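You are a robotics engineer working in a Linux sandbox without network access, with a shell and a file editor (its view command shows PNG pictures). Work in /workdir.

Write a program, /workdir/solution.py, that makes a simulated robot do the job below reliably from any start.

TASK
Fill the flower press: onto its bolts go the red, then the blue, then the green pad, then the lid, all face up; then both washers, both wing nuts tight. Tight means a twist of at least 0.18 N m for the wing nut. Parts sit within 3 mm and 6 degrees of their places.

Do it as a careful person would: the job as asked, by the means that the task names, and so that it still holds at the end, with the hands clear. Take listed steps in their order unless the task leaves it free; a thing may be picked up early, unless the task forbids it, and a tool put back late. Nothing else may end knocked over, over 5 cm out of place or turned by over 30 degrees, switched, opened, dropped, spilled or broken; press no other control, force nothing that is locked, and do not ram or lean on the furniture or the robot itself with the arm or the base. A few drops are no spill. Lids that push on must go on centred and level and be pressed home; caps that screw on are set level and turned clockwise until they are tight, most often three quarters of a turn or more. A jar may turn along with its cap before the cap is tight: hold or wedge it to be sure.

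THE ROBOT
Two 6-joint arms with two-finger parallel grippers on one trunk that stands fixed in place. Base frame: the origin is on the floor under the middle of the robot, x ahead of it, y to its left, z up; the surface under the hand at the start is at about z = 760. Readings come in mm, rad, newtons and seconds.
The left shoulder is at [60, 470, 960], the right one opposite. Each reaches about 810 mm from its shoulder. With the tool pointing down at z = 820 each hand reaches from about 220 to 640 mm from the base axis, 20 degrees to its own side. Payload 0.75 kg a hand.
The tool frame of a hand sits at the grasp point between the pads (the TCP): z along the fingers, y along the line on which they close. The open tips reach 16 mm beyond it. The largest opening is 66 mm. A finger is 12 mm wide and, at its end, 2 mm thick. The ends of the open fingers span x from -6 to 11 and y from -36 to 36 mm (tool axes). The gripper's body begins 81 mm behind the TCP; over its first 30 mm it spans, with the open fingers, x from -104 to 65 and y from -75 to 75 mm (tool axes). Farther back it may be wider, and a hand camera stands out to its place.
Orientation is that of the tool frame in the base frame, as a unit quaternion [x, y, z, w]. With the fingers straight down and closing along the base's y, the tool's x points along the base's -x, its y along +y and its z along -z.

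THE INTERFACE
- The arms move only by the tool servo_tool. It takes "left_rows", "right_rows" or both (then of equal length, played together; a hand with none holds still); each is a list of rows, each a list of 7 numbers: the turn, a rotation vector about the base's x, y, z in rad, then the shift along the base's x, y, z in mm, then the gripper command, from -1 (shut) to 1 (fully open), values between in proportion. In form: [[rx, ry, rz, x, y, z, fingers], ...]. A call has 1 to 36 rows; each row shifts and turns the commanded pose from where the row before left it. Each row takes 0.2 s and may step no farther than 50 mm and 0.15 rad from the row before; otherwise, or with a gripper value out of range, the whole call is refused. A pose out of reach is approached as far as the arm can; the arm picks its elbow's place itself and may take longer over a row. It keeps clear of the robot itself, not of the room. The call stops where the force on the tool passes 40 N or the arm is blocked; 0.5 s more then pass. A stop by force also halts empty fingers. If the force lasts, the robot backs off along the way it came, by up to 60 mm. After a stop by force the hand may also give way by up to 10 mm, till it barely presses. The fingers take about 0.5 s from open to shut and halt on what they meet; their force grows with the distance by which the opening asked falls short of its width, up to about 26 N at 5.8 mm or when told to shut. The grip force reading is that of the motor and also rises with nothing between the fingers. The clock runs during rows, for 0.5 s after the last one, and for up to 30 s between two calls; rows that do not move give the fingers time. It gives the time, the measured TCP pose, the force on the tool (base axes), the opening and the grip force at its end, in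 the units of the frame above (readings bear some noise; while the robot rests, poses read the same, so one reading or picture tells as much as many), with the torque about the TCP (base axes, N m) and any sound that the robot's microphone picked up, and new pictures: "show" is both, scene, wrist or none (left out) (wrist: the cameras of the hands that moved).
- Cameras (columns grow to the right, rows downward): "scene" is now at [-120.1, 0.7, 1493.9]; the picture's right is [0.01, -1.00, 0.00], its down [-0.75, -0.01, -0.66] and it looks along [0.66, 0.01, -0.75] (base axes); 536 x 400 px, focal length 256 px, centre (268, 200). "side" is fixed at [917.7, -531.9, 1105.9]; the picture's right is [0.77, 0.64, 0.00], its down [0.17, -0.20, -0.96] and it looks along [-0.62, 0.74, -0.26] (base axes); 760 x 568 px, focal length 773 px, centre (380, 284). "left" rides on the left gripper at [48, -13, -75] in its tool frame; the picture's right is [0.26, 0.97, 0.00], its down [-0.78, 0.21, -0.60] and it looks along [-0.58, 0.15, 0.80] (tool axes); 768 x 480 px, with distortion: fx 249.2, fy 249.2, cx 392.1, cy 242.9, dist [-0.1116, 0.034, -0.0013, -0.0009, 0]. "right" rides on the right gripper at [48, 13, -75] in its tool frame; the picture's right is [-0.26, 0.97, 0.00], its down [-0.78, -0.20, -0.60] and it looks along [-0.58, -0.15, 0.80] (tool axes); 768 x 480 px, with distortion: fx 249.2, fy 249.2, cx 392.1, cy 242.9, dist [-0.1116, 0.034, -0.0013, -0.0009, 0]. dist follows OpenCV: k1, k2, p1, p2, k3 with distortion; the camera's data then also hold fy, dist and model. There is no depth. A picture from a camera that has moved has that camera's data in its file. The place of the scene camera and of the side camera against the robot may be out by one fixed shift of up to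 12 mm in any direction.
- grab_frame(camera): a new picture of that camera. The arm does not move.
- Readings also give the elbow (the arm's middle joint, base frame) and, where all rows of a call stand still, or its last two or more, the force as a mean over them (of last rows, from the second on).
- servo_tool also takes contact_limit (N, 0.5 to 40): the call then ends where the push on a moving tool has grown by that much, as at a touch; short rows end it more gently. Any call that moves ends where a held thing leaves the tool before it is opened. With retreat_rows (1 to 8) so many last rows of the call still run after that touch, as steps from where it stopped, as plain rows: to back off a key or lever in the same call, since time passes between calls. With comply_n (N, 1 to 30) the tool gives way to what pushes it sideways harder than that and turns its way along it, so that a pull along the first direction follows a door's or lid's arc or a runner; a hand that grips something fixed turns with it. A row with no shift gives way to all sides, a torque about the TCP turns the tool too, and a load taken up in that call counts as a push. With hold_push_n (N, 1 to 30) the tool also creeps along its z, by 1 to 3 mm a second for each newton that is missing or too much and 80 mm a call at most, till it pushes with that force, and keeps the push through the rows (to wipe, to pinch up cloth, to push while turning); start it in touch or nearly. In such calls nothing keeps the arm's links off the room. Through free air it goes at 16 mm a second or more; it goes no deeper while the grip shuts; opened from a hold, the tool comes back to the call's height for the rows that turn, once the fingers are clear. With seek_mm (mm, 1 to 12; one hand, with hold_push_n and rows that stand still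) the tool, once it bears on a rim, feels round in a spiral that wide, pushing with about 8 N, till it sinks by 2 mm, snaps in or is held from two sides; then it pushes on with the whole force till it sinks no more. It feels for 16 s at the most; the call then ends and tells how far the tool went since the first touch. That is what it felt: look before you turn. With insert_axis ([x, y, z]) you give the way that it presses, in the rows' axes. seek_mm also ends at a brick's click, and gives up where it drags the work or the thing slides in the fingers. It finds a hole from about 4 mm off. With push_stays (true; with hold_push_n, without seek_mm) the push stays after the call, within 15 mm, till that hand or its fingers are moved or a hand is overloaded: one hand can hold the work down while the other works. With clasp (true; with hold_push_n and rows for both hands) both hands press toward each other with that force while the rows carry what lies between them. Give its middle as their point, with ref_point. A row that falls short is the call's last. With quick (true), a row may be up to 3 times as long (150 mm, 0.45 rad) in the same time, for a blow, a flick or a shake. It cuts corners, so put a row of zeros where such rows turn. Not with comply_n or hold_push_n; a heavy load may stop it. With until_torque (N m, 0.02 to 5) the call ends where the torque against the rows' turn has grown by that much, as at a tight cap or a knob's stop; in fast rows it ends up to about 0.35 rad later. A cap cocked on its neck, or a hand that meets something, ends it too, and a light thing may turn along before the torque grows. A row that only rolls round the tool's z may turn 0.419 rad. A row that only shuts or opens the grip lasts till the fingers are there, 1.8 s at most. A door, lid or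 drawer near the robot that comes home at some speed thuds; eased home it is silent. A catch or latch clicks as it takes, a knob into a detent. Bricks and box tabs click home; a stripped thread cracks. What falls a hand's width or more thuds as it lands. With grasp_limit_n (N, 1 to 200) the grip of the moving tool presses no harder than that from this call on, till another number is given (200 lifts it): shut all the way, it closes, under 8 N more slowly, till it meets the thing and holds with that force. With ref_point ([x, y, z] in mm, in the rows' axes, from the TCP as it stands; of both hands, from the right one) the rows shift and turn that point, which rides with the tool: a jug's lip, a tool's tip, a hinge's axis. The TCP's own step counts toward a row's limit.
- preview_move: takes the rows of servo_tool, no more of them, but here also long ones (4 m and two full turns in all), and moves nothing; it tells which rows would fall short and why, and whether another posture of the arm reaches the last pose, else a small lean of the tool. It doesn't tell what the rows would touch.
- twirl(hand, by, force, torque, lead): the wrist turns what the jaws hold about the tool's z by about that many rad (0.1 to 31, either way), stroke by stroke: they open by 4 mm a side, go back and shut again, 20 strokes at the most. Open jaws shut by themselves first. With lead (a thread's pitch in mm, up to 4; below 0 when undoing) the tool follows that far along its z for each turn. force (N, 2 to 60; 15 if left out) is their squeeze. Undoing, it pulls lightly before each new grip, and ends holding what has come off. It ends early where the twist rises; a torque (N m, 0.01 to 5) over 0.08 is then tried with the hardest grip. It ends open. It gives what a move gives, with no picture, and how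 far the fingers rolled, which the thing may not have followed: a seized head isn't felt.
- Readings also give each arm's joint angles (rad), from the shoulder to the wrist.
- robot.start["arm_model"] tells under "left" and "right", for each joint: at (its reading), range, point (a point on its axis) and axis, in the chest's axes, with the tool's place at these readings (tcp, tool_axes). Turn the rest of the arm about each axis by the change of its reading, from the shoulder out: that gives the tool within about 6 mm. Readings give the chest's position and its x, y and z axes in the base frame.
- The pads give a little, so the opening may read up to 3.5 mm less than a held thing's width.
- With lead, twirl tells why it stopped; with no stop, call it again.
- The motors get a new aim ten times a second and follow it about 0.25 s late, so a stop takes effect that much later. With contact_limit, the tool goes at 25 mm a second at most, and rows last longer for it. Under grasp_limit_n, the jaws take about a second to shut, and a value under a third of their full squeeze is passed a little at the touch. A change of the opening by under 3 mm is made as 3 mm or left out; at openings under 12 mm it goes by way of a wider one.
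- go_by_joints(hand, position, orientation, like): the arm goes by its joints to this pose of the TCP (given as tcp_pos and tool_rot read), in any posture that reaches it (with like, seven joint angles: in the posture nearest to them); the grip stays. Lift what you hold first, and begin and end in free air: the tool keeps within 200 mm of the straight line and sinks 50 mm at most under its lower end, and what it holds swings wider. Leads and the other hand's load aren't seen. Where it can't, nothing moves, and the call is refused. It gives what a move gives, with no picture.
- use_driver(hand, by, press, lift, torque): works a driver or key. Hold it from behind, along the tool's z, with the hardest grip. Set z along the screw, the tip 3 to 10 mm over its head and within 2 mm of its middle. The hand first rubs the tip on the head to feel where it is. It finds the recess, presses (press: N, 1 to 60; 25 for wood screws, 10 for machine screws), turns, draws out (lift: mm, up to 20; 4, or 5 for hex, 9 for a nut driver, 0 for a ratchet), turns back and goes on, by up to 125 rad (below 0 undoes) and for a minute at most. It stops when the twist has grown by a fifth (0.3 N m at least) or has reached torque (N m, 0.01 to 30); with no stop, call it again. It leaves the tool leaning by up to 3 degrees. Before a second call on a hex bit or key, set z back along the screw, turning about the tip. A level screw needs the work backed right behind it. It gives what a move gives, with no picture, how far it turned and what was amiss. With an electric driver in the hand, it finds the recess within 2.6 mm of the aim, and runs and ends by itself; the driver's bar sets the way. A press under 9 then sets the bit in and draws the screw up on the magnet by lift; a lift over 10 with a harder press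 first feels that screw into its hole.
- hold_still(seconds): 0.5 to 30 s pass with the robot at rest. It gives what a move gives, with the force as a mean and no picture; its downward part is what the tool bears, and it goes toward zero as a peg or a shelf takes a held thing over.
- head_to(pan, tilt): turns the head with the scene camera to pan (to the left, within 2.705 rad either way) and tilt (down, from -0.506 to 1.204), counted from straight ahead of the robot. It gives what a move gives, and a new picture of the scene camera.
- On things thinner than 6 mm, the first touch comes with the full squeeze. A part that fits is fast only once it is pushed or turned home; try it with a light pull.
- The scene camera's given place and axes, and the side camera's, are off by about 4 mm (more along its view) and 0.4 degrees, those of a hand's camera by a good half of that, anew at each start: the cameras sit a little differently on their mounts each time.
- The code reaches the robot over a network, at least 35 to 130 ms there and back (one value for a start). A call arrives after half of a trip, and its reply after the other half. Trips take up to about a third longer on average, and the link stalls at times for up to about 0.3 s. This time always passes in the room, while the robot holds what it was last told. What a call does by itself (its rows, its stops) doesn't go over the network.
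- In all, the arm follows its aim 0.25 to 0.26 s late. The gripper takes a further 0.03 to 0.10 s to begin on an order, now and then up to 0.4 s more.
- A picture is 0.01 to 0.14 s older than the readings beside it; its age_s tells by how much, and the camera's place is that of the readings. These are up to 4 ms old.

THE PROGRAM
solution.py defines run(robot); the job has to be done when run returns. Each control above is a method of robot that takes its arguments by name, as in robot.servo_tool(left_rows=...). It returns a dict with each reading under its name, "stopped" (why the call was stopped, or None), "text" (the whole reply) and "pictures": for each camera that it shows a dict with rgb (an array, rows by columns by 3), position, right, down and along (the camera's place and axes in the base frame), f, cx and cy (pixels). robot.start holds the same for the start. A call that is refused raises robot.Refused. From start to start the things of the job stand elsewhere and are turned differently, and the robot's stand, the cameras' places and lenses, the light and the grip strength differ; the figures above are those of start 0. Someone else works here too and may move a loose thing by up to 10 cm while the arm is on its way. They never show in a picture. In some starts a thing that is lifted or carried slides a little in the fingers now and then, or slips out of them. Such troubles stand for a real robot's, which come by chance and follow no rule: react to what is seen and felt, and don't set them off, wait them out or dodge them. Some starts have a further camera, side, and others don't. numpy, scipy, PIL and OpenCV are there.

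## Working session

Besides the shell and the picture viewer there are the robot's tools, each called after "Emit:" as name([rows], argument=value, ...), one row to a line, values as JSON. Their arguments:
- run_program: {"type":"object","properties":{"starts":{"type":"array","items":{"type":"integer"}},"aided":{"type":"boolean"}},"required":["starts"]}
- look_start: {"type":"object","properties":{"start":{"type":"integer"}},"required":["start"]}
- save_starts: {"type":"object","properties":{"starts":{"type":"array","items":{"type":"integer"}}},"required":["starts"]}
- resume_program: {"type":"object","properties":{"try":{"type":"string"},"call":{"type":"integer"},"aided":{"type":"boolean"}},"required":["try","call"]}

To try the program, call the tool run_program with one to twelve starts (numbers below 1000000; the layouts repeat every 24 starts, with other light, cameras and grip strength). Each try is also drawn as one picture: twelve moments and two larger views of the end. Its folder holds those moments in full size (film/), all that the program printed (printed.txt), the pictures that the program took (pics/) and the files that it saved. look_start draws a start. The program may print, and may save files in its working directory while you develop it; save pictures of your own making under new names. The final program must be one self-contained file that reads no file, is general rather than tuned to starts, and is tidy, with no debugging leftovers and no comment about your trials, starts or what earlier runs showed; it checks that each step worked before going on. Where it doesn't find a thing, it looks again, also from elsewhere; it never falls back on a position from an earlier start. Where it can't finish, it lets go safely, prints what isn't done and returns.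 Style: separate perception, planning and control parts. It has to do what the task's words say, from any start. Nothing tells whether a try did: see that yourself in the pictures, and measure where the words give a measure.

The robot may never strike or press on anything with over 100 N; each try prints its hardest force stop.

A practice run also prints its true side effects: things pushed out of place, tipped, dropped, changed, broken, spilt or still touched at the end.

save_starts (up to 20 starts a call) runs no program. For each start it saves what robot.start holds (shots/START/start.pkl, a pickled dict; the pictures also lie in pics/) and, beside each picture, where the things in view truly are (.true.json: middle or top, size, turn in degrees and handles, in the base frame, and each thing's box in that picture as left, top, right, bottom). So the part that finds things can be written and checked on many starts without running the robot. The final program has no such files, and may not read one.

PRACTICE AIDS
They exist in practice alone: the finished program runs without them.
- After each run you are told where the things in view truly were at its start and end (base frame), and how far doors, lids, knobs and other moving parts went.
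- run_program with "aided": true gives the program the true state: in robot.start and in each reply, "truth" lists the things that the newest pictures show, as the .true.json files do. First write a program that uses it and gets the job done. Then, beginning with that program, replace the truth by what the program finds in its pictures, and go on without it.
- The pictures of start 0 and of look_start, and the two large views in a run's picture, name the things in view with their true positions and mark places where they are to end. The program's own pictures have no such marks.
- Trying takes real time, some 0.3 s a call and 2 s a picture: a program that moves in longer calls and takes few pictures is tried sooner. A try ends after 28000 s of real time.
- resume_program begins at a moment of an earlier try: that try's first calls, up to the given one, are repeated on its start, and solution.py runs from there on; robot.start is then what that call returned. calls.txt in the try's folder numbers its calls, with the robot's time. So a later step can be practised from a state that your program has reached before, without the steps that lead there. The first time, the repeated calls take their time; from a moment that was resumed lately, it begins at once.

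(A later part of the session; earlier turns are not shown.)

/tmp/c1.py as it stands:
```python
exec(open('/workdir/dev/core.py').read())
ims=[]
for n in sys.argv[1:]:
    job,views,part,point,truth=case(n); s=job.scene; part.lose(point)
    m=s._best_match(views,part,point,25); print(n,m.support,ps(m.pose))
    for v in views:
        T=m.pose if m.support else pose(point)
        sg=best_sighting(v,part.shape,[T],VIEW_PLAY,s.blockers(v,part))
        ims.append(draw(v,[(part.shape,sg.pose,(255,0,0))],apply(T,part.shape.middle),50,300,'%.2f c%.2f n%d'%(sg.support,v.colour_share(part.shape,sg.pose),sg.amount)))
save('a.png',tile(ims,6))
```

Emit:
run_program(starts=[102,105,106,110,115,119], aided=true)

```text
start 102: the program crashed; ended at 280 s after 118 calls; force stops 0; side effects: none; picture: runs/036_start102/film.png
truly, at the start (base frame, mm): flower press base middle [469.0, 64.0, 794.0], turned -109.0 degrees; poppy pad middle [283.0, -51.0, 777.0], turned -89.0 degrees; cornflower pad middle [358.0, 164.0, 777.0], turned -89.0 degrees; blotter pad middle [280.0, 163.0, 777.0], turned -89.0 degrees; flower press lid middle [361.0, -50.0, 779.0], turned -89.0 degrees; thick washer middle [431.0, 190.0, 763.0], turned 176.0 degrees; thick washer middle [429.0, -99.0, 763.0], turned -88.0 degrees; wing nut middle [475.0, 232.0, 766.0], turned -108.0 degrees; wing nut middle [424.0, -236.0, 766.0], turned 32.0 degrees; drying board middle [320.0, 56.0, 766.0], turned -89.0 degrees
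truly, at the end (base frame, mm): flower press base middle [469.0, 64.0, 794.0], turned -109.0 degrees; poppy pad middle [284.0, -49.0, 777.0], turned -89.0 degrees; cornflower pad middle [358.0, 164.0, 777.0], turned -89.0 degrees; blotter pad middle [280.0, 163.0, 777.0], turned -89.0 degrees; flower press lid middle [361.0, -50.0, 779.0], turned -89.0 degrees; thick washer middle [431.0, 190.0, 763.0], turned 176.0 degrees; thick washer middle [429.0, -99.0, 763.0], turned -88.0 degrees; wing nut middle [475.0, 232.0, 766.0], turned -108.0 degrees; wing nut middle [424.0, -236.0, 766.0], turned 32.0 degrees; drying board middle [320.0, 56.0, 766.0], turned -89.0 degrees
truly, parts that move: sketchbook cover turns from 0 (shut) to 180 (open) degrees: 180 at the start, 180 to 180 on the way, 180 at the end; painted page turns from 0 (shut) to 180 (open) degrees: -0 at the start, -0 to -0 on the way, -0 at the end
solution.py:2829: RuntimeWarning: invalid value encountered in arcsin
  _ln=lambda T:round(-np.arcsin(T[2,0])/DEG)
Traceback (most recent call last):
  File "solution.py", line 2859, in run
    _run(_G['log']); _say('end cpu %.0f'%_time.process_time())
    ~~~~^^^^^^^^^^^
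  File "solution.py", line 2787, in run
    while steps and persist(robot, job.hands, *steps[0]):
                    ~~~~~~~^^^^^^^^^^^^^^^^^^^^^^^^^^^^^
  File "solution.py", line 2854, in persist
    _say('==',name,'cpu %.0f'%_time.process_time()); return _persist(robot,hands,name,step)
                                                            ~~~~~~~~^^^^^^^^^^^^^^^^^^^^^^^
  File "solution.py", line 2776, in persist
    step()
    ~~~~^^
  File "solution.py", line 2902, in _st1
    _st0(s,slab)
    ~~~~^^^^^^^^
  File "solution.py", line 2685, in stack
    self._fill(slab, UP * self.press.shape.height, 2, stacking_grips, self.bolts.values(), 1.6,
    ~~~~~~~~~~^^^^^^^^^^^^^^^^^^^^^^^^^^^^^^^^^^^^^^^^^^^^^^^^^^^^^^^^^^^^^^^^^^^^^^^^^^^^^^^^^
  File "solution.py", line 2677, in _fill
    self.hands.carry(detour)
    ~~~~~~~~~~~~~~~~^^^^^^^^
  File "solution.py", line 2353, in carry
    self.pick(move)
    ~~~~~~~~~^^^^^^
  File "solution.py", line 2885, in _pk1
    g=_rng(s); _pk0(s,move); p=move.part; a=move.arm
               ~~~~^^^^^^^^
  File "solution.py", line 2821, in g
    if before: _say(name,before(s,*a,**k)); _G['d']+=1
                         ~~~~~~^^^^^^^^^^
  File "solution.py", line 2838, in <lambda>
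    _tr(Hands,'pick',lambda s,m:'%s %s %s %s c%.1f lean %d/%d goal %s'%(m.arm.side,m.part.name,_ps(m.part.pose),getattr(m.grips_for,'__name__','press'),m.cost,_ln(m.grip.tool),_ln(m.goal@invert(m.part.pose)@m.grip.tool),_ps(m.goal)))
                                                                                                                                                                                ~~~^^^^^^^^^^^^^^^^^^^^^^^^^^^^^^^^^^^^^^^^
  File "solution.py", line 2829, in <lambda>
    _ln=lambda T:round(-np.arcsin(T[2,0])/DEG)
                 ~~~~~^^^^^^^^^^^^^^^^^^^^^^^^
ValueError: cannot convert float NaN to integer

start 105: the program ran to its end; ended at 5527 s after 2264 calls; force stops 0; side effects: none; picture: runs/036_start105/film.png
truly, at the start (base frame, mm): flower press base middle [456.0, 81.0, 794.0], turned 88.0 degrees; poppy pad middle [281.0, 1.0, 777.0], turned -91.0 degrees; cornflower pad middle [363.0, 214.0, 777.0], turned -91.0 degrees; blotter pad middle [285.0, 215.0, 777.0], turned -91.0 degrees; flower press lid middle [359.0, 0.0, 779.0], turned -91.0 degrees; thick washer middle [459.0, 249.0, 763.0], turned 152.0 degrees; thick washer middle [425.0, -47.0, 763.0], turned -117.0 degrees; wing nut middle [519.0, 107.0, 766.0], turned 105.0 degrees; wing nut middle [444.0, -117.0, 766.0], turned 26.0 degrees; drying board middle [322.0, 107.0, 766.0], turned -91.0 degrees
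truly, at the end (base frame, mm): flower press base middle [459.0, 73.0, 794.0], turned 87.0 degrees; poppy pad middle [459.0, 72.0, 778.0], turned -93.0 degrees; cornflower pad middle [459.0, 73.0, 787.0], turned 86.0 degrees; blotter pad middle [458.0, 74.0, 796.0], turned 86.0 degrees; flower press lid middle [459.0, 73.0, 807.0], turned -94.0 degrees; thick washer middle [463.0, 147.0, 816.0], turned 107.0 degrees; thick washer middle [455.0, -1.0, 816.0], turned 32.0 degrees; wing nut middle [463.0, 147.0, 829.0], turned -52.0 degrees; wing nut middle [455.0, -1.0, 829.0], turned -120.0 degrees; round brush middle [564.0, -475.0, 775.0], turned 90.0 degrees; drying board middle [322.0, 107.0, 766.0], turned -91.0 degrees
truly, parts that move: sketchbook cover turns from 0 (shut) to 180 (open) degrees: 180 at the start, 180 to 180 on the way, 180 at the end; painted page turns from 0 (shut) to 180 (open) degrees: -0 at the start, -0 to -0 on the way, -0 at the end; craft dryer switch slides from 0 (shut) to 12 (open) mm: 0 at the start, 0 to 0 on the way, 0 at the end; top art cabinet drawer slides from 0 (shut) to 415 (open) mm: 0 at the start, 0 to 0 on the way, 0 at the end
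Setback in 'put the lid on': stopped in row 6 (left hand): the held thing left the tool; the commanded pose is now the measured one
Setback in 'put the left washer on': injected drop
Setback in 'put the left washer on': the press is no longer where it was
Setback in 'put the left washer on': stopped in row 35 (left hand): the held thing left the tool; the commanded pose is now the measured one
Setback in 'put the right washer on': injected drop
Setback in 'again': the wing nut is not in sight
Setback in 'again': the wing nut is not in sight
Setback in 'again': the wing nut is not in sight
Setback in 'again': the wing nut is not in sight
Setback in 'again': the wing nut is not in sight
Setback in 'again': the wing nut is not in sight
Setback in 'again': the wing nut is not in sight
Not done: again; slide the press back to its place

start 106: the program crashed; ended at 350 s after 155 calls; force stops 0; side effects: none; picture: runs/036_start106/film.png
truly, at the start (base frame, mm): flower press base middle [511.0, 24.0, 794.0], turned -90.0 degrees; poppy pad middle [341.0, -34.0, 777.0], turned -88.0 degrees; cornflower pad middle [410.0, 183.0, 777.0], turned -88.0 degrees; blotter pad middle [332.0, 180.0, 777.0], turned -88.0 degrees; flower press lid middle [419.0, -31.0, 779.0], turned -88.0 degrees; thick washer middle [524.0, 159.0, 763.0], turned -84.0 degrees; thick washer middle [338.0, -169.0, 763.0], turned -156.0 degrees; wing nut middle [589.0, 252.0, 766.0], turned 108.0 degrees; wing nut middle [484.0, -170.0, 766.0], turned 26.0 degrees; drying board middle [376.0, 75.0, 766.0], turned -88.0 degrees
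truly, at the end (base frame, mm): flower press base middle [511.0, 24.0, 794.0], turned -90.0 degrees; poppy pad middle [510.0, 23.0, 778.0], turned -90.0 degrees; cornflower pad middle [512.0, 22.0, 787.0], turned 90.0 degrees; blotter pad middle [332.0, 180.0, 777.0], turned -88.0 degrees; flower press lid middle [419.0, -31.0, 779.0], turned -88.0 degrees; thick washer middle [524.0, 159.0, 763.0], turned -84.0 degrees; thick washer middle [338.0, -169.0, 763.0], turned -156.0 degrees; wing nut middle [589.0, 252.0, 766.0], turned 108.0 degrees; wing nut middle [484.0, -170.0, 766.0], turned 26.0 degrees; drying board middle [376.0, 75.0, 766.0], turned -88.0 degrees; large paper block middle [805.0, -65.0, 765.0], turned -87.0 degrees; sketch block middle [825.0, 140.0, 764.0], turned -95.0 degrees; sketchbook cover middle [749.0, -290.0, 762.0], turned to 180.0 degrees (shut 0.0, open 180.0); round brush middle [614.0, -525.0, 775.0], turned 90.0 degrees
truly, parts that move: sketchbook cover turns from 0 (shut) to 180 (open) degrees: 180 at the start, 180 to 180 on the way, 180 at the end; painted page turns from 0 (shut) to 180 (open) degrees: -0 at the start, -0 to -0 on the way, -0 at the end
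solution.py:2829: RuntimeWarning: invalid value encountered in arcsin
  _ln=lambda T:round(-np.arcsin(T[2,0])/DEG)
Traceback (most recent call last):
  File "solution.py", line 2859, in run
    _run(_G['log']); _say('end cpu %.0f'%_time.process_time())
    ~~~~^^^^^^^^^^^
  File "solution.py", line 2787, in run
    while steps and persist(robot, job.hands, *steps[0]):
                    ~~~~~~~^^^^^^^^^^^^^^^^^^^^^^^^^^^^^
  File "solution.py", line 2854, in persist
    _say('==',name,'cpu %.0f'%_time.process_time()); return _persist(robot,hands,name,step)
                                                            ~~~~~~~~^^^^^^^^^^^^^^^^^^^^^^^
  File "solution.py", line 2776, in persist
    step()
    ~~~~^^
  File "solution.py", line 2900, in _st1
    if m: s.hands.carry(m)
          ~~~~~~~~~~~~~^^^
  File "solution.py", line 2353, in carry
    self.pick(move)
    ~~~~~~~~~^^^^^^
  File "solution.py", line 2885, in _pk1
    g=_rng(s); _pk0(s,move); p=move.part; a=move.arm
               ~~~~^^^^^^^^
  File "solution.py", line 2821, in g
    if before: _say(name,before(s,*a,**k)); _G['d']+=1
                         ~~~~~~^^^^^^^^^^
  File "solution.py", line 2838, in <lambda>
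    _tr(Hands,'pick',lambda s,m:'%s %s %s %s c%.1f lean %d/%d goal %s'%(m.arm.side,m.part.name,_ps(m.part.pose),getattr(m.grips_for,'__name__','press'),m.cost,_ln(m.grip.tool),_ln(m.goal@invert(m.part.pose)@m.grip.tool),_ps(m.goal)))
                                                                                                                                                                                ~~~^^^^^^^^^^^^^^^^^^^^^^^^^^^^^^^^^^^^^^^^
  File "solution.py", line 2829, in <lambda>
    _ln=lambda T:round(-np.arcsin(T[2,0])/DEG)
                 ~~~~~^^^^^^^^^^^^^^^^^^^^^^^^
ValueError: cannot convert float NaN to integer

start 110: the program ran to its end; ended at 3430 s after 1396 calls; force stops 0; side effects: none; picture: runs/036_start110/film.png
truly, at the start (base frame, mm): flower press base middle [471.0, 103.0, 794.0], turned -77.0 degrees; poppy pad middle [281.0, 6.0, 777.0], turned -90.0 degrees; cornflower pad middle [361.0, 220.0, 777.0], turned -90.0 degrees; blotter pad middle [283.0, 220.0, 777.0], turned -90.0 degrees; flower press lid middle [359.0, 6.0, 779.0], turned -90.0 degrees; thick washer middle [444.0, 250.0, 763.0], turned -156.0 degrees; thick washer middle [339.0, -178.0, 763.0], turned -81.0 degrees; wing nut middle [535.0, 285.0, 766.0], turned -154.0 degrees; wing nut middle [476.0, -52.0, 766.0], turned -168.0 degrees; drying board middle [321.0, 113.0, 766.0], turned -90.0 degrees
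truly, at the end (base frame, mm): 
truly, parts that move: sketchbook cover turns from 0 (shut) to 180 (open) degrees: 180 at the start, 180 to 180 on the way, 180 at the end; painted page turns from 0 (shut) to 180 (open) degrees: -0 at the start, -0 to -0 on the way, -0 at the end
Setback in 'tighten the right wing nut': injected drop
Setback in 'tighten the right wing nut': the wing nut is not in sight
Setback in 'tighten the right wing nut': the wing nut is not in sight
Setback in 'tighten the right wing nut': the wing nut is not in sight
Setback in 'tighten the right wing nut': the wing nut is not in sight
Setback in 'tighten the right wing nut': the wing nut is not in sight
Setback in 'tighten the right wing nut': the wing nut is not in sight
Not done: tighten the right wing nut; tighten the left wing nut; again; slide the press back to its place

start 115: the program ran to its end; ended at 2956 s after 1480 calls; force stops 0; side effects: none; picture: runs/036_start115/film.png
truly, at the start (base frame, mm): flower press base middle [452.0, 117.0, 794.0], turned -81.0 degrees; poppy pad middle [289.0, -25.0, 777.0], turned -90.0 degrees; cornflower pad middle [366.0, 189.0, 777.0], turned -90.0 degrees; blotter pad middle [288.0, 189.0, 777.0], turned -90.0 degrees; flower press lid middle [367.0, -25.0, 779.0], turned -90.0 degrees; thick washer middle [435.0, 255.0, 763.0], turned -80.0 degrees; thick washer middle [427.0, -76.0, 763.0], turned -99.0 degrees; wing nut middle [501.0, 280.0, 766.0], turned -139.0 degrees; wing nut middle [352.0, -168.0, 766.0], turned -31.0 degrees; drying board middle [328.0, 82.0, 766.0], turned -90.0 degrees
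truly, at the end (base frame, mm): flower press base middle [453.0, 114.0, 794.0], turned -81.0 degrees; poppy pad middle [453.0, 114.0, 778.0], turned -81.0 degrees; cornflower pad middle [453.0, 114.0, 787.0], turned 99.0 degrees; blotter pad middle [453.0, 114.0, 796.0], turned 99.0 degrees; flower press lid middle [452.0, 115.0, 807.0], turned -82.0 degrees; thick washer middle [442.0, 187.0, 816.0], turned 17.0 degrees; thick washer middle [464.0, 41.0, 816.0], turned -89.0 degrees; wing nut middle [442.0, 188.0, 829.0], turned 126.0 degrees; wing nut middle [464.0, 41.0, 829.0], turned 45.0 degrees; round brush middle [564.0, -475.0, 775.0], turned 90.0 degrees; drying board middle [327.0, 82.0, 766.0], turned -90.0 degrees
truly, parts that move: sketchbook cover turns from 0 (shut) to 180 (open) degrees: 180 at the start, 180 to 180 on the way, 180 at the end; painted page turns from 0 (shut) to 180 (open) degrees: -0 at the start, -0 to -0 on the way, -0 at the end
Setback in 'put the left washer on': injected drop
Setback in 'put the right washer on': injected drop
Setback in 'put the right washer on': the washer is not in sight
Setback in 'put the right washer on': the washer is not in sight
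Setback in 'put the right washer on': the press is no longer where it was
Setback in 'put the right washer on': the washer is no longer where it was
Setback in 'tighten the right wing nut': injected drop
The press is filled and both wing nuts are tight.

start 119: the program crashed; ended at 325 s after 145 calls; force stops 0; side effects: none; picture: runs/036_start119/film.png
truly, at the start (base frame, mm): flower press base middle [465.0, 70.0, 794.0], turned -82.0 degrees; poppy pad middle [292.0, -66.0, 777.0], turned -91.0 degrees; cornflower pad middle [372.0, 148.0, 777.0], turned -91.0 degrees; blotter pad middle [294.0, 148.0, 777.0], turned -91.0 degrees; flower press lid middle [370.0, -66.0, 779.0], turned -91.0 degrees; thick washer middle [454.0, 192.0, 763.0], turned -103.0 degrees; thick washer middle [473.0, -116.0, 763.0], turned -172.0 degrees; wing nut middle [590.0, 296.0, 766.0], turned -79.0 degrees; wing nut middle [470.0, -200.0, 766.0], turned -178.0 degrees; drying board middle [332.0, 41.0, 766.0], turned -91.0 degrees
truly, at the end (base frame, mm): flower press base middle [465.0, 71.0, 794.0], turned -82.0 degrees; poppy pad middle [465.0, 71.0, 778.0], turned -82.0 degrees; cornflower pad middle [465.0, 72.0, 787.0], turned 98.0 degrees; blotter pad middle [294.0, 148.0, 777.0], turned -91.0 degrees; flower press lid middle [370.0, -66.0, 779.0], turned -91.0 degrees; thick washer middle [454.0, 192.0, 763.0], turned -103.0 degrees; thick washer middle [473.0, -116.0, 763.0], turned -172.0 degrees; wing nut middle [590.0, 296.0, 766.0], turned -79.0 degrees; wing nut middle [470.0, -200.0, 766.0], turned -178.0 degrees; drying board middle [332.0, 41.0, 766.0], turned -91.0 degrees; large paper block middle [755.0, -15.0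, 765.0], turned -87.0 degrees; sketch block middle [775.0, 190.0, 764.0], turned -95.0 degrees; round brush middle [564.0, -475.0, 775.0], turned 90.0 degrees; sketchbook cover middle [699.0, -240.0, 762.0], turned to 180.0 degrees (shut 0.0, open 180.0)
truly, parts that move: sketchbook cover turns from 0 (shut) to 180 (open) degrees: 180 at the start, 180 to 180 on the way, 180 at the end; painted page turns from 0 (shut) to 180 (open) degrees: -0 at the start, -0 to -0 on the way, -0 at the end
solution.py:2829: RuntimeWarning: invalid value encountered in arcsin
  _ln=lambda T:round(-np.arcsin(T[2,0])/DEG)
Traceback (most recent call last):
  File "solution.py", line 2859, in run
    _run(_G['log']); _say('end cpu %.0f'%_time.process_time())
    ~~~~^^^^^^^^^^^
  File "solution.py", line 2787, in run
    while steps and persist(robot, job.hands, *steps[0]):
                    ~~~~~~~^^^^^^^^^^^^^^^^^^^^^^^^^^^^^
  File "solution.py", line 2854, in persist
    _say('==',name,'cpu %.0f'%_time.process_time()); return _persist(robot,hands,name,step)
                                                            ~~~~~~~~^^^^^^^^^^^^^^^^^^^^^^^
  File "solution.py", line 2776, in persist
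    step()
    ~~~~^^
  File "solution.py", line 2900, in _st1
    if m: s.hands.carry(m)
          ~~~~~~~~~~~~~^^^
  File "solution.py", line 2353, in carry
    self.pick(move)
    ~~~~~~~~~^^^^^^
  File "solution.py", line 2885, in _pk1
    g=_rng(s); _pk0(s,move); p=move.part; a=move.arm
               ~~~~^^^^^^^^
  File "solution.py", line 2821, in g
    if before: _say(name,before(s,*a,**k)); _G['d']+=1
                         ~~~~~~^^^^^^^^^^
  File "solution.py", line 2838, in <lambda>
    _tr(Hands,'pick',lambda s,m:'%s %s %s %s c%.1f lean %d/%d goal %s'%(m.arm.side,m.part.name,_ps(m.part.pose),getattr(m.grips_for,'__name__','press'),m.cost,_ln(m.grip.tool),_ln(m.goal@invert(m.part.pose)@m.grip.tool),_ps(m.goal)))
                                                                                                                                                                                ~~~^^^^^^^^^^^^^^^^^^^^^^^^^^^^^^^^^^^^^^^^
  File "solution.py", line 2829, in <lambda>
    _ln=lambda T:round(-np.arcsin(T[2,0])/DEG)
                 ~~~~~^^^^^^^^^^^^^^^^^^^^^^^^
ValueError: cannot convert float NaN to integer
```

```bash
cd /workdir; sed -i 's/_ln=lambda T:round(-np.arcsin(T\[2,0\])\/DEG)/_ln=lambda T:round(-np.arcsin(T[2,0]*.99999)\/DEG)/' dev/trace.py; cd runs; for r in 102 105 110 115; do awk '/FLIP/{f=1} f' 036_start$r/trace.txt | grep -v "_follow\|reset\|print_share\|inspect\|lower_\|shut_on" | sed -n '1,/stacking/p' | head -12 | cut -c1-150; done; echo;  awk '/== again/{f=1} f' 036_start105/trace.txt | head -4;  awk '/DROP/{f=1} f' 036_start110/trace.txt | grep -v "0.00 None" | head -12; awk '/== put the right w/{f=1} f' 036_start115/trace.txt | grep -v "0.00 None\|_follow\|reset\|held_p" | sed -n '1,/== find both/p' | cut -c1-150
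```

```text
  90   213 FLIP 3.022509343826286
  90   213 pick right red pad (284.5 -50.4 782.0 y91.3 t179.8) end_grips c3.0 lean 30/-90 goal (283.5 -5.4 850.9 y91.3 t60.0)
 106   256 let_go (284.9 -35.3 835.4 y91.2 t58.7)
 118   280 _accept -> red pad True 0.76 (285.3 -48.0 783.7 y91.4 t178.9)
 153   394 FLIP 1.9274802347178037
 153   394 pick left blue pad (358.7 217.8 782.1 y89.5 t179.9) end_grips c1.9 lean 30/-90 goal (358.4 172.9 850.9 y-90.5 t60.0)
 169   432 let_go (358.1 203.9 829.7 y-91.6 t59.4)
 181   456 _accept -> blue pad True 0.79 (358.1 210.5 782.2 y88.5 t178.7)
 181   456 pick left blue pad (358.1 210.5 782.2 y88.5 t178.7) end_grips c1.9 lean 29/-90 goal (358.4 172.9 850.9 y-90.5 t60.0)
 197   509 let_go (358.2 205.1 829.4 y-90.9 t59.5)
 209   533 _accept -> blue pad True 0.84 (358.3 210.6 773.8 y88.8 t1.7)
 209   533 pick left blue pad (358.3 210.6 773.8 y88.8 t1.7) stacking_grips c0.2 lean 15/15 goal (452.4 86.6 782.7 y-91.8 t0.2)
  80   184 FLIP 3.963822209053101
  80   184 pick right red pad (284.0 9.7 782.2 y90.3 t179.9) end_grips c4.0 lean 45/-75 goal (283.8 55.0 850.9 y90.3 t60.0)
 101   254 let_go (287.5 0.8 798.5 y89.7 t59.4)
 113   279 _accept -> red pad True 0.74 (286.6 13.4 782.1 y-89.7 t179.1)
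 113   279 pick right red pad (286.6 13.4 782.1 y-89.7 t179.1) end_grips c4.0 lean 46/-75 goal (283.8 55.0 850.9 y-89.7 t60.0)
 130   334 let_go (285.7 -0.9 799.4 y-89.7 t59.8)
 142   358 _accept -> red pad True 0.83 (285.0 13.8 773.8 y90.5 t0.2)
 142   358 pick left red pad (285.0 13.8 773.8 y90.5 t0.2) stacking_grips c0.1 lean 10/10 goal (472.6 108.6 773.9 y103.4 t0.2)
 178   374 FLIP 2.089833587429044
 178   374 pick left lid (368.6 -26.3 784.8 y90.0 t179.8) end_grips c2.1 lean 25/-85 goal (368.3 142.8 850.9 y90.0 t60.0)
 193   404 let_go (368.7 159.4 842.6 y90.0 t59.5)
 205   429 _accept -> lid True 0.77 (369.2 174.3 785.4 y89.8 t179.2)
 205   429 pick left lid (369.2 174.3 785.4 y89.8 t179.2) end_grips c1.6 lean 30/-90 goal (368.3 142.8 850.9 y-90.0 t60.0)
 222   472 let_go (369.0 173.9 832.9 y-89.6 t59.5)
 234   496 _accept -> lid True 0.77 (368.3 179.3 773.9 y90.1 t0.9)
 234   496 pick left lid (368.3 179.3 773.9 y90.1 t0.9) stacking_grips c0.2 lean 15/15 goal (454.2 115.9 800.9 y-81.2 t0.0)

1199  2478 == again cpu 313
1199  2478 inspect wing nut [453.68   4.27 828.31]
1210  2500 _accept -> wing nut False 0.40 (452.7 4.5 820.2 y39.8 t1.2)
1210  2500 _accept -> wing nut False 0.00 None
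 496  1016 DROP wing nut (487.9 -55.6 813.0 y44.0 t9.8)
 496  1016 !! Setback in 'tighten the right wing nut': injected drop
 503  1028 _follow -> press Press 0.89 n70 d[ 0.29 -1.54  0.68 -0.12  0.06 -0.33]
 503  1028 inspect wing nut [487.99 -55.53 767.  ]
 514  1051 _accept -> wing nut False 0.33 (533.0 -15.2 760.0 y40.6 t0.0)
 514  1051 _accept -> wing nut False 0.31 (553.7 -262.6 770.2 y-95.4 t119.1)
 514  1051 _accept -> wing nut False 0.32 (461.3 74.5 760.0 y95.9 t0.0)
 514  1051 _accept -> wing nut False 0.31 (431.1 -78.9 763.4 y0.2 t7.2)
 514  1051 inspect wing nut [529. -18. 767.]
 523  1086 _accept -> wing nut False 0.37 (532.3 -17.6 760.1 y39.4 t0.1)
 562  1161 _accept -> wing nut False 0.22 (340.7 -94.7 767.6 y-35.6 t69.3)
 562  1161 _accept -> wing nut False 0.22 (755.6 -85.8 760.0 y171.7 t0.0)
 328   660 == put the right washer on cpu 63
 328   660 pick right washer (428.4 -77.9 760.0 y-0.0 t0.0) upright_grips c1.0 lean 28/28 goal (465.1 43.0 813.0 y-51.1 t0.1)
 340   684  _lower_around -> miss [-0.22 -0.11 -0.42 -0.1   0.06 -0.23]
 341   685  shut_on -> True 17.8
 343   696 DROP washer (496.2 42.6 813.2 y-55.5 t2.7)
 343   696 !! Setback in 'put the right washer on': injected drop
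 345   700 inspect washer [497.17  43.77 767.  ]
 355   716 _accept -> washer False 0.45 (495.6 42.0 770.4 y114.4 t97.5)
 355   716 _accept -> washer False 0.43 (495.6 42.0 770.5 y114.4 t97.4)
 355   716 inspect washer [499.  39. 767.]
 364   736 _accept -> washer False 0.41 (495.5 41.3 771.0 y116.1 t95.0)
 403   810 _accept -> washer False 0.34 (431.0 192.4 823.8 y83.4 t96.1)
 403   810 inspect washer [499.  39. 767.]
 413   844 _accept -> washer False 0.41 (498.1 43.8 771.2 y88.9 t75.5)
 413   844 inspect washer [436. 198. 820.]
 422   864 inspect washer [454.  87. 820.]
 468   948 _accept -> washer False 0.65 (496.6 43.7 769.7 y89.1 t54.1)
 468   948 inspect washer [502.3   43.96 773.84]
 478   978 _accept -> washer False 0.41 (498.1 44.1 770.8 y94.2 t76.0)
 478   978 inspect washer [463.  93. 820.]
 487   999 inspect washer [433. 138. 820.]
 496  1015 !! Setback in 'put the right washer on': the washer is not in sight
 496  1015 inspect washer [433. 138. 820.]
 505  1029 _accept -> washer False 0.48 (495.7 45.1 770.0 y70.6 t90.0)
 505  1029 _accept -> washer False 0.40 (437.5 184.5 824.4 y159.8 t115.6)
 505  1029 inspect washer [502.  48. 767.]
 514  1054 _accept -> washer False 0.37 (497.6 44.2 770.0 y74.7 t90.0)
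 551  1121 _accept -> washer False 0.44 (495.4 40.4 770.6 y127.3 t92.9)
 551  1121 _accept -> washer False 0.40 (440.4 189.9 821.7 y170.3 t61.7)
 551  1121 inspect washer [499.  39. 767.]
 561  1155 _accept -> washer False 0.37 (496.6 44.1 771.9 y75.5 t139.4)
 561  1155 inspect washer [436. 198. 820.]
 570  1175 inspect washer [454.  87. 820.]
 616  1259 _accept -> washer False 0.41 (498.9 43.2 763.0 y4.3 t36.9)
 616  1259 inspect washer [499.  39. 767.]
 626  1292 _accept -> washer False 0.37 (495.3 43.0 771.7 y99.6 t113.9)
 626  1292 inspect washer [445.  90. 820.]
 635  1312 inspect washer [463.  93. 820.]
 644  1326 !! Setback in 'put the right washer on': the washer is not in sight
 644  1326 inspect washer [463.  93. 820.]
 653  1341 _accept -> washer False 0.51 (438.7 184.0 824.3 y147.4 t96.3)
 653  1341 inspect washer [502.  48. 767.]
 662  1365 _accept -> washer False 0.38 (497.6 43.2 770.0 y102.3 t90.0)
 699  1432 _accept -> washer False 0.46 (495.6 40.6 770.2 y127.8 t92.3)
 699  1432 _accept -> washer False 0.34 (433.0 183.2 823.4 y139.2 t87.4)
 699  1432 inspect washer [499.  39. 767.]
 709  1465 _accept -> washer False 0.40 (498.2 44.0 770.6 y96.1 t75.1)
 709  1465 inspect washer [436. 198. 820.]
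 718  1485 inspect washer [454.  87. 820.]
 764  1568 _accept -> washer False 0.41 (496.0 42.3 771.6 y84.1 t73.0)
 764  1568 inspect washer [499.  39. 767.]
 774  1599 _accept -> washer True 0.76 (496.0 43.5 765.3 y-1.0 t51.9)
 774  1599 pick left press (453.7 116.1 759.9 y98.9 t0.1) press_grips c0.8 lean 20/20 goal (453.7 156.1 759.9 y98.9 t0.1)
 785  1621 !! Setback in 'put the right washer on': the press is no longer where it was
 787  1625 inspect press [453.44 116.28 812.93]
 796  1641 _accept -> press True 0.75 (452.5 117.9 760.0 y99.4 t0.7)
 796  1641 pick left press (452.5 117.9 760.0 y99.4 t0.7) press_grips c1.1 lean -20/-20 goal (452.5 157.9 760.0 y99.4 t0.7)
 808  1661  _lower_around -> miss [-0.24 -0.09  0.43 -0.17  0.06  0.03]
 809  1663  shut_on -> True 49.6
 812  1670 hold_press -> (452.8 155.8 760.0 y99.3 t0.0)
 817  1677 pick left washer (496.0 43.5 765.3 y-1.0 t51.9) axis_grips c10.3 lean -5/-5 goal (522.8 197.5 767.8 y-91.0 t51.9)
 828  1695 !! Setback in 'put the right washer on': the washer is no longer where it was
 830  1700 inspect washer [501.52  43.71 769.62]
 841  1719 _accept -> washer True 0.82 (502.1 43.3 760.0 y-0.0 t0.0)
 841  1719 pick left washer (502.1 43.3 760.0 y-0.0 t0.0) upright_grips c0.9 lean -10/-10 goal (464.1 82.8 813.0 y-65.7 t0.0)
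 857  1746  _lower_around -> miss [-0.62  0.24 -0.43  0.25  0.27 -0.04]
 858  1748  shut_on -> True 18.9
 870  1769 _touch_down -> landing [-0.1  0.1] miss [ 1.   -1.21  6.   -0.53 -0.89 -0.01] F[-3.2  2.5 -1.8]
 872  1770 depth_on -> 5.5
 875  1775 let_go (465.0 82.3 813.5 y-65.6 t2.2)
 879  1781 == find both wing nuts cpu 190
```

```bash
cd /workdir; export OMP_NUM_THREADS=1 OPENBLAS_NUM_THREADS=1; ls runs/036_start105 | grep win | tr '\n' ' '; ls runs/036_start110 | grep win | tr '\n' ' '; python3 /tmp/c1.py 036_110_523 035_111_833 036_115_364; grep -h -B3 "_accept -> wing nut" runs/03[3456]_*/trace.txt | grep -A2 "inspect wing" | grep "_accept -> wing nut" | awk '{printf "%.2f\n", int($8*50)/50}' | sort | uniq -c | tr '\n' ';'
```

```text
case_109_win.pkl case_119_win.pkl case_631_win.pkl case_640_win.pkl case_712_win.pkl case_721_win.pkl case_786_win.pkl case_814_win.pkl case_844_win.pkl case_99_win.pkl case_407_win.pkl case_435_win.pkl case_468_win.pkl case_514_win.pkl case_523_win.pkl case_571_win.pkl case_580_win.pkl case_589_win.pkl case_636_win.pkl case_645_win.pkl case_655_win.pkl case_664_win.pkl case_673_win.pkl case_719_win.pkl case_728_win.pkl case_737_win.pkl case_784_win.pkl case_793_win.pkl case_802_win.pkl 036_110_523 0.3732976052725212 (532.3 -17.6 760.1 y39.4 t0.1)
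035_111_833 0.41303968952498 (496.3 221.2 760.0 y0.4 t0.0)
036_115_364 0.40770518505442144 (495.5 41.3 771.0 y116.1 t95.0)
     89 0.00;      1 0.18;      2 0.20;     13 0.22;     13 0.24;     54 0.26;     15 0.28;     14 0.30;      9 0.32;      4 0.34;      3 0.36;      4 0.38;      4 0.40;      1 0.42;      3 0.44;      5 0.46;      7 0.48;     16 0.50;     11 0.52;     23 0.54;     23 0.56;      8 0.58;     19 0.60;      9 0.62;      3 0.64;      3 0.66;
```

View /workdir/viz/a.png

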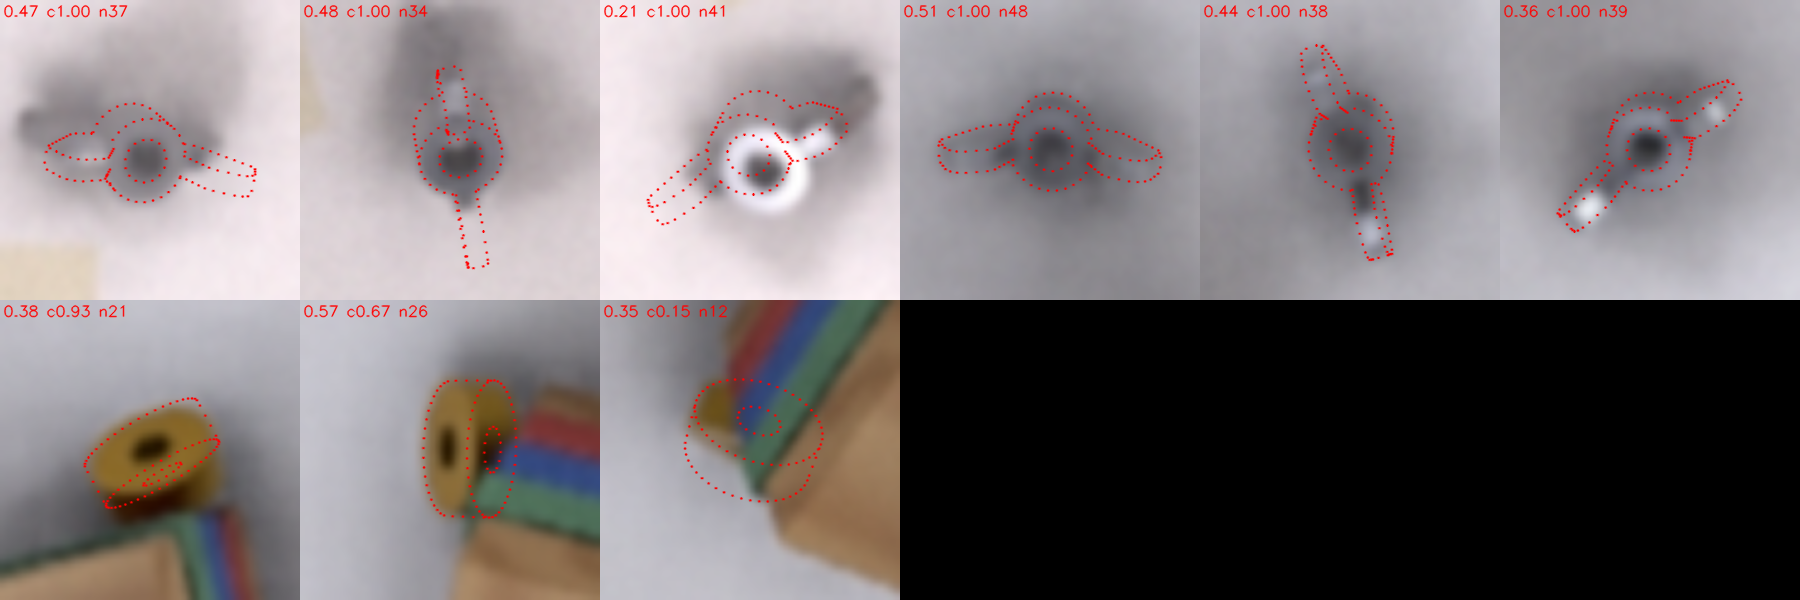

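```bash
cd /workdir && wc -l src/*.py && cat src/60_looking.py
```

```text
    21 src/00_head.py
   112 src/10_geometry.py
    75 src/15_kinematics.py
   405 src/20_shapes.py
   347 src/30_pictures.py
   138 src/35_filter.py
   359 src/40_scene.py
   130 src/45_planning.py
   331 src/46_planner.py
   197 src/50_control.py
   133 src/60_looking.py
   341 src/65_handling.py
   203 src/70_job.py
  2792 total


# ======================================================================================
# Control 2: moving about and looking
# ======================================================================================

PARK = {side: pose((250, 430 * sign, 1000), hand_axes(-10 * DEG * sign)) for side, sign in OUTWARD.items()}
SWEEP = {"left": [(330, 190), (330, 0), (470, 30), (470, 220), (620, 230), (620, 40)],
         "right": [(330, -30), (330, -230), (470, -260), (470, -80), (600, -120), (600, -280)]}


class Lookout:
    """Moves the hands through free air and finds things with their cameras."""

    def __init__(self, robot):
        self.robot = robot
        self.arms = {side: Arm(robot, side, self._read) for side in SIDES}
        self.cameras = {side: HandCamera(robot.start, side) for side in SIDES}
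        self.scene = Scene({side: arm.kin for side, arm in self.arms.items()}, self.cameras)
        self.planner = Planner(self.scene, self.arms)

    def _read(self, reply):
        for arm in self.arms.values():
            arm.read(reply)

    def pause(self):
        self._read(self.robot.hold_still(seconds=0.5))

    def _take_route(self, arm, tool, floor):
        if arm.adrift:
            arm.reset_aim()
        arm.glide(*self.planner.route(arm, tool, floor), speed=120 if arm.load else 180)

    def park(self, arm):
        if flat_distance(arm.tool[:3, 3], PARK[arm.side][:3, 3]) > 60:
            self._take_route(arm, PARK[arm.side], OVERHEAD)

    def travel(self, arm, tool, floor=0.0):
        if not self.planner.other(arm).holds_press:
            self.park(self.planner.other(arm))
        self._take_route(arm, tool, floor)

    def go_straight(self, arm, tool, speed=60, learn=True):
        arm.glide(self.planner.line(arm, arm.tool, tool), speed=speed, learn=learn)

    def look(self, arm):
        self.pause()
        raw = self.robot.grab_frame(camera=arm.side)["pictures"][arm.side]["rgb"]
        in_the_way = [self.planner.other_hand(arm)]
        if arm.load:
            in_the_way.append((arm.load.part.shape, arm.tool @ arm.load.hold))
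        view = View(raw, self.cameras[arm.side], arm.q, arm.opening, in_the_way)
        self.scene.estimator.begin(view)
        return view

    def views_from(self, arm, tools):
        for tool in tools:
            if tool is not None:
                self.travel(arm, tool, OVERHEAD)
                arm.open_to(FULL_OPENING)
                yield self.look(arm)

    # ---- The whole table

    def sweep(self, arm, variant):
        """Views of the arm's half of the table; each variant looks from other places."""
        shift = 35 * circle(5)[variant % 5] * bool(variant)
        axes = hand_axes(-25 * DEG * OUTWARD[arm.side] * (variant % 4))
        return self.views_from(arm, (self.planner.viewpoint(arm, self.cameras[arm.side], shift + (*point, TABLE_Z), 240, axes)
                                     for point in SWEEP[arm.side]))

    def _twisted_views(self, arm):
        """Views of a pad and of the press with the wrist turned and bent every way, which tell its errors apart."""
        scene, sign = self.scene, OUTWARD[arm.side]
        pad = min(scene.known(scene.press), key=lambda part: flat_distance(part.middle, (scene.press.middle + arm.kin.shoulder) / 2))
        for part, azimuth, lean, roll in ((pad, -120, 0, 0), (pad, -120, 25, -90), (pad, 50, 25, 30), (pad, 50, 0, 0),
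                                          (scene.press, -20, 30, 0)):
            axes = hand_axes(azimuth * sign * DEG, lean * DEG, roll * sign * DEG)
            yield from self.views_from(arm, [self.planner.viewpoint(arm, self.cameras[arm.side], part.middle, 195, axes)])

    def survey(self, variant):
        """Learn the errors of both arms and find the parts."""
        scene, views = self.scene, []
        scene.forget()
        left, right = self.arms.values()
        for arm in (left, right):
            swept = list(self.sweep(arm, variant))
            scene.estimator.absorb_fingers(swept)
            views += map(scene.study, swept)
        if scene.press.pose is None or len(scene.known()) < 2:
            raise Setback("the press or the pads are not in sight")
        for arm in (right, left):
            views += map(scene.study, self._twisted_views(arm))
        if not scene.restudy(views):
            raise Setback("the views don't agree")
        scene.map_table(views)
        for part in (*scene.pads, scene.lid, *scene.washers, *scene.nuts):
            if not part.sure:
                self._examine_spots(views, part, 2)
        scene.map_table([])

    # ---- One part

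    def inspect(self, part, point):
        """Three close views of a place."""
        for arm in sorted(self.arms.values(), key=lambda arm: flat_distance(point, arm.kin.shoulder)
                          + 0.3 * flat_distance(point, arm.tool[:3, 3])):
            tools = self.planner.close_viewpoints(arm, self.cameras[arm.side], part, point)[:3]
            if tools and not arm.holds_press:
                return list(self.views_from(arm, sorted(tools, key=lambda T: arm.kin.solve(T)[5] * np.sign(-arm.q[5]))))
        return []

    def _examine_spots(self, views, part, count):
        """Search the views; unless that is conclusive, look closely at the likeliest spots."""
        for spot in self.scene.search(views, part)[:count]:
            if self.scene.identify(self.inspect(part, spot), part, spot):
                break
        return part.sure

    def locate(self, part):
        """Make sure of the part's place: where it was, then near there, then all over the table."""
        if part.sure:
            return
        point = part.trail if part.pose is None else part.middle
        if point is not None:
            views = self.inspect(part, point)
            if self.scene.identify(views, part, point) or self._examine_spots(views, part, 1):
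                return
        for variant in (1, 2):
            views = [view for arm in self.arms.values() if not arm.holds_press for view in self.sweep(arm, variant)]
            if self._examine_spots(views, part, 3):
                return
        raise Setback("the %s is not in sight" % part.name)
```

```bash
cd /workdir && cat src/70_job.py
```

```text
# ======================================================================================
# The job
# ======================================================================================

class Job:
    """Each step first looks how things stand, so it can be taken up again after a setback."""

    def __init__(self, robot):
        self.hands = Hands(robot)
        self.scene, self.planner, self.arms = self.hands.scene, self.hands.planner, self.hands.arms
        self.press, self.bolts = self.scene.press, self.scene.press.shape.bolts
        self.home, self.surveys = None, itertools.count()

    def steps(self):
        scene = self.scene
        yield "find the parts", self.survey
        for slab in (*scene.pads, scene.lid):
            yield "put the %s on" % slab.name, functools.partial(self.stack, slab)
        yield "find both washers", functools.partial(self.share_out, scene.washers)
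        for side in SIDES:
            yield "put the %s washer on" % side, functools.partial(self.fit_washer, side)
        yield "find both wing nuts", functools.partial(self.share_out, scene.nuts)
        yield "stand the wing nuts up", functools.partial(self.stand_nuts, SIDES)
        for side in reversed(SIDES):
            yield "tighten the %s wing nut" % side, functools.partial(self.fasten, side)
        yield "slide the press back to its place", self.slide_home

    def survey(self):
        self.hands.survey(next(self.surveys))

    def share_out(self, parts):
        """Sort two like parts by side."""
        for part in parts:
            if part.pose is None:
                self.hands.locate(part)
        parts.sort(key=lambda part: -part.middle[1])

    def _note_home(self):
        if self.home is None:
            self.home = self.press.pose

    def _make_room(self, part, plan):
        """Slide the press out of the way of a move that `plan` can't find so far."""
        self.hands.locate(self.press)
        self._note_home()
        move = self.planner.make_room(plan)
        if not move:
            part.sure = False
            raise Setback("no hand can get at the %s" % part.name)
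        self.hands.slide_press(move)

    # ---- Pads, lid and washers

    def _sits_at(self, part, seat):
        """Does the part lie level at this point of the press?"""
        T = invert(self.press.pose) @ part.pose
        in_line = part.shape.small or abs(wrap(yaw_of(T), np.pi)) < 3 * DEG
        return np.linalg.norm(T[:3, 3] - seat) < 3 and tilt_of(T) < 5 * DEG and in_line

    def _fit(self, move, bolts, catch):
        hands, arm = self.hands, move.arm
        seat = invert(self.press.pose) @ move.goal
        hands.pick(move)
        next(hands.landings(arm, shifted(seat, UP * (BOLT_TOP - seat[2, 3])), bolts, catch, 3.0))
        hands.lower_load(arm, seat)
        hands.let_go(arm, (self.press.pose @ seat)[2, 3])
        move.part.sure = self.scene.track(hands.look(arm), move.part)
        if not self._sits_at(move.part, seat[:3, 3]):
            move.part.sure = self.press.sure = False

    def _fill(self, part, seat, turns, grips_for, bolts, catch, relay):
        """Get the part to its seat on the press; `relay` plans a move that brings it nearer first."""
        def direct():
            goals = turned_goals(self.press.pose @ pose(seat), turns)
            return tilt_of(part.pose) < 35 * DEG and self.planner.choose(self.arms.values(), part, grips_for, goals)

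        for attempt in range(6):
            self.hands.locate(part)
            self.hands.locate(self.press)
            if self._sits_at(part, seat):
                part.lose(None)
                return
            move = direct()
            detour = (not move or move.cost > 4 + 3 * attempt) and relay()
            if detour and (not move or detour.cost + 2 < move.cost):
                self.hands.carry(detour)
            elif move:
                self._fit(move, bolts, catch)
            else:
                self._make_room(part, lambda: direct() or relay())
        raise Setback("the %s doesn't sit in its place" % part.name)

    def stack(self, slab):
        self._fill(slab, UP * self.press.shape.height, 2, stacking_grips, self.bolts.values(), 1.6,
                   lambda: self.planner.relay_slab(slab))
        self.press.shape.add_slab(slab.shape)

    def fit_washer(self, side):
        washer, bolt = self.scene.washers[SIDES.index(side)], self.bolts[side]
        user = min(self.arms.values(), key=lambda arm: flat_distance(apply(self.press.pose, bolt.foot), arm.kin.shoulder))
        self._fill(washer, bolt.foot + UP * bolt.seat, 24, upright_grips, [bolt], 0.55,
                   lambda: self.planner.relay(washer, user))
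        bolt.add_washer()

    # ---- Wing nuts

    def _nut_for(self, side):
        return self.scene.nuts[SIDES.index(side)]

    def _hub_move(self, side):
        nut = self._nut_for(side)
        return self.planner.choose([self.arms[side]], nut, hub_grips, [Goal(nut.pose, 0)])

    def _stands_ready(self, side):
        """Is the nut upright, where its hand can take it from straight above, and out of the press's way?"""
        nut = self._nut_for(side)
        self.hands.locate(nut)
        return tilt_of(nut.pose) < 10 * DEG and self.planner.waiting_room(nut.middle, self.arms[side]) > 26 and self._hub_move(side)

    def stand_nuts(self, sides):
        def relay():
            return next(filter(None, (self.planner.relay(self._nut_for(side), self.arms[side]) for side in sides)), None)

        for _ in range(9):
            sides = [side for side in sides if not self._stands_ready(side)]
            if not sides:
                return
            move = relay()
            if move:
                self.hands.carry(move)
            else:
                self._make_room(self._nut_for(sides[0]), relay)
        raise Setback("a wing nut won't stand")

    def _hold_press_for(self, worker, bolt):
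        """The other hand slides the press into the worker's reach and holds it there."""
        planner, holder = self.planner, self.planner.other(worker)
        self._note_home()
        move = planner.choose([holder], self.press, functools.partial(press_grips, bolt=bolt),
                              planner.press_goals(worker, bolt, self.home))
        if not move:
            raise Setback("the press is out of the %s hand's reach" % holder.side)
        self.hands.hold_press(move)

    def fasten(self, side):
        hands, arm, bolt, nut = self.hands, self.arms[side], self.bolts[side], self._nut_for(side)
        hands.locate(self.press)
        hands.locate(nut)
        on_press = invert(self.press.pose) @ nut.pose
        if flat_distance(on_press[:3, 3], bolt.foot) < 4 and tilt_of(on_press) < 15 * DEG:
            self._hold_press_for(arm, bolt)
            hands.return_to_nut(arm, nut, self.press.pose @ on_press)
        else:
            self.stand_nuts([side])
            self._hold_press_for(arm, bolt)
            move = self._hub_move(side)
            if not move:
                raise Setback("the hand can't get at the wing nut")
            hands.pick(move)
            hands.start_nut(arm, bolt)
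        if not any(hands.turn_nut(arm, nut, TABLE_Z + bolt.seat) for _ in range(22)):
            raise Setback("the wing nut doesn't get tight")
        nut.lose(None)
        bolt.add_nut()
        hands.free_hands()

    def slide_home(self):
        for _ in range(3):
            self.hands.locate(self.press)
            step = step_between(self.press.pose, self.home)
            if np.linalg.norm(step[:2]) < 12 and abs(step[5]) < 8 * DEG:
                return
            move = self.planner.slide([Goal(nudged(self.press.pose, step * share), 15 * (1 - share))
                                       for share in (1, 0.9, 0.75, 0.5)])
            if move:
                self.hands.slide_press(move)
        if flat_distance(self.press.pose[:3, 3], self.home[:3, 3]) > 35:
            raise Setback("the press can't be slid back")


def persist(robot, hands, name, step):
    """Try a step a few times, with the hands freed after each setback."""
    for _ in range(7):
        try:
            step()
            return True
        except (Setback, robot.Refused, np.linalg.LinAlgError) as setback:
            print("Setback in '%s': %s" % (name, setback))
            hands.recover()
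    return False


def run(robot):
    job = Job(robot)
    steps = list(job.steps())
    while steps and persist(robot, job.hands, *steps[0]):
        steps.pop(0)
    for arm in job.arms.values():
        with contextlib.suppress(Setback):
            job.hands.park(arm)
    print("Not done: " + "; ".join(name for name, _ in steps) if steps else "The press is filled and both wing nuts are tight.")
```

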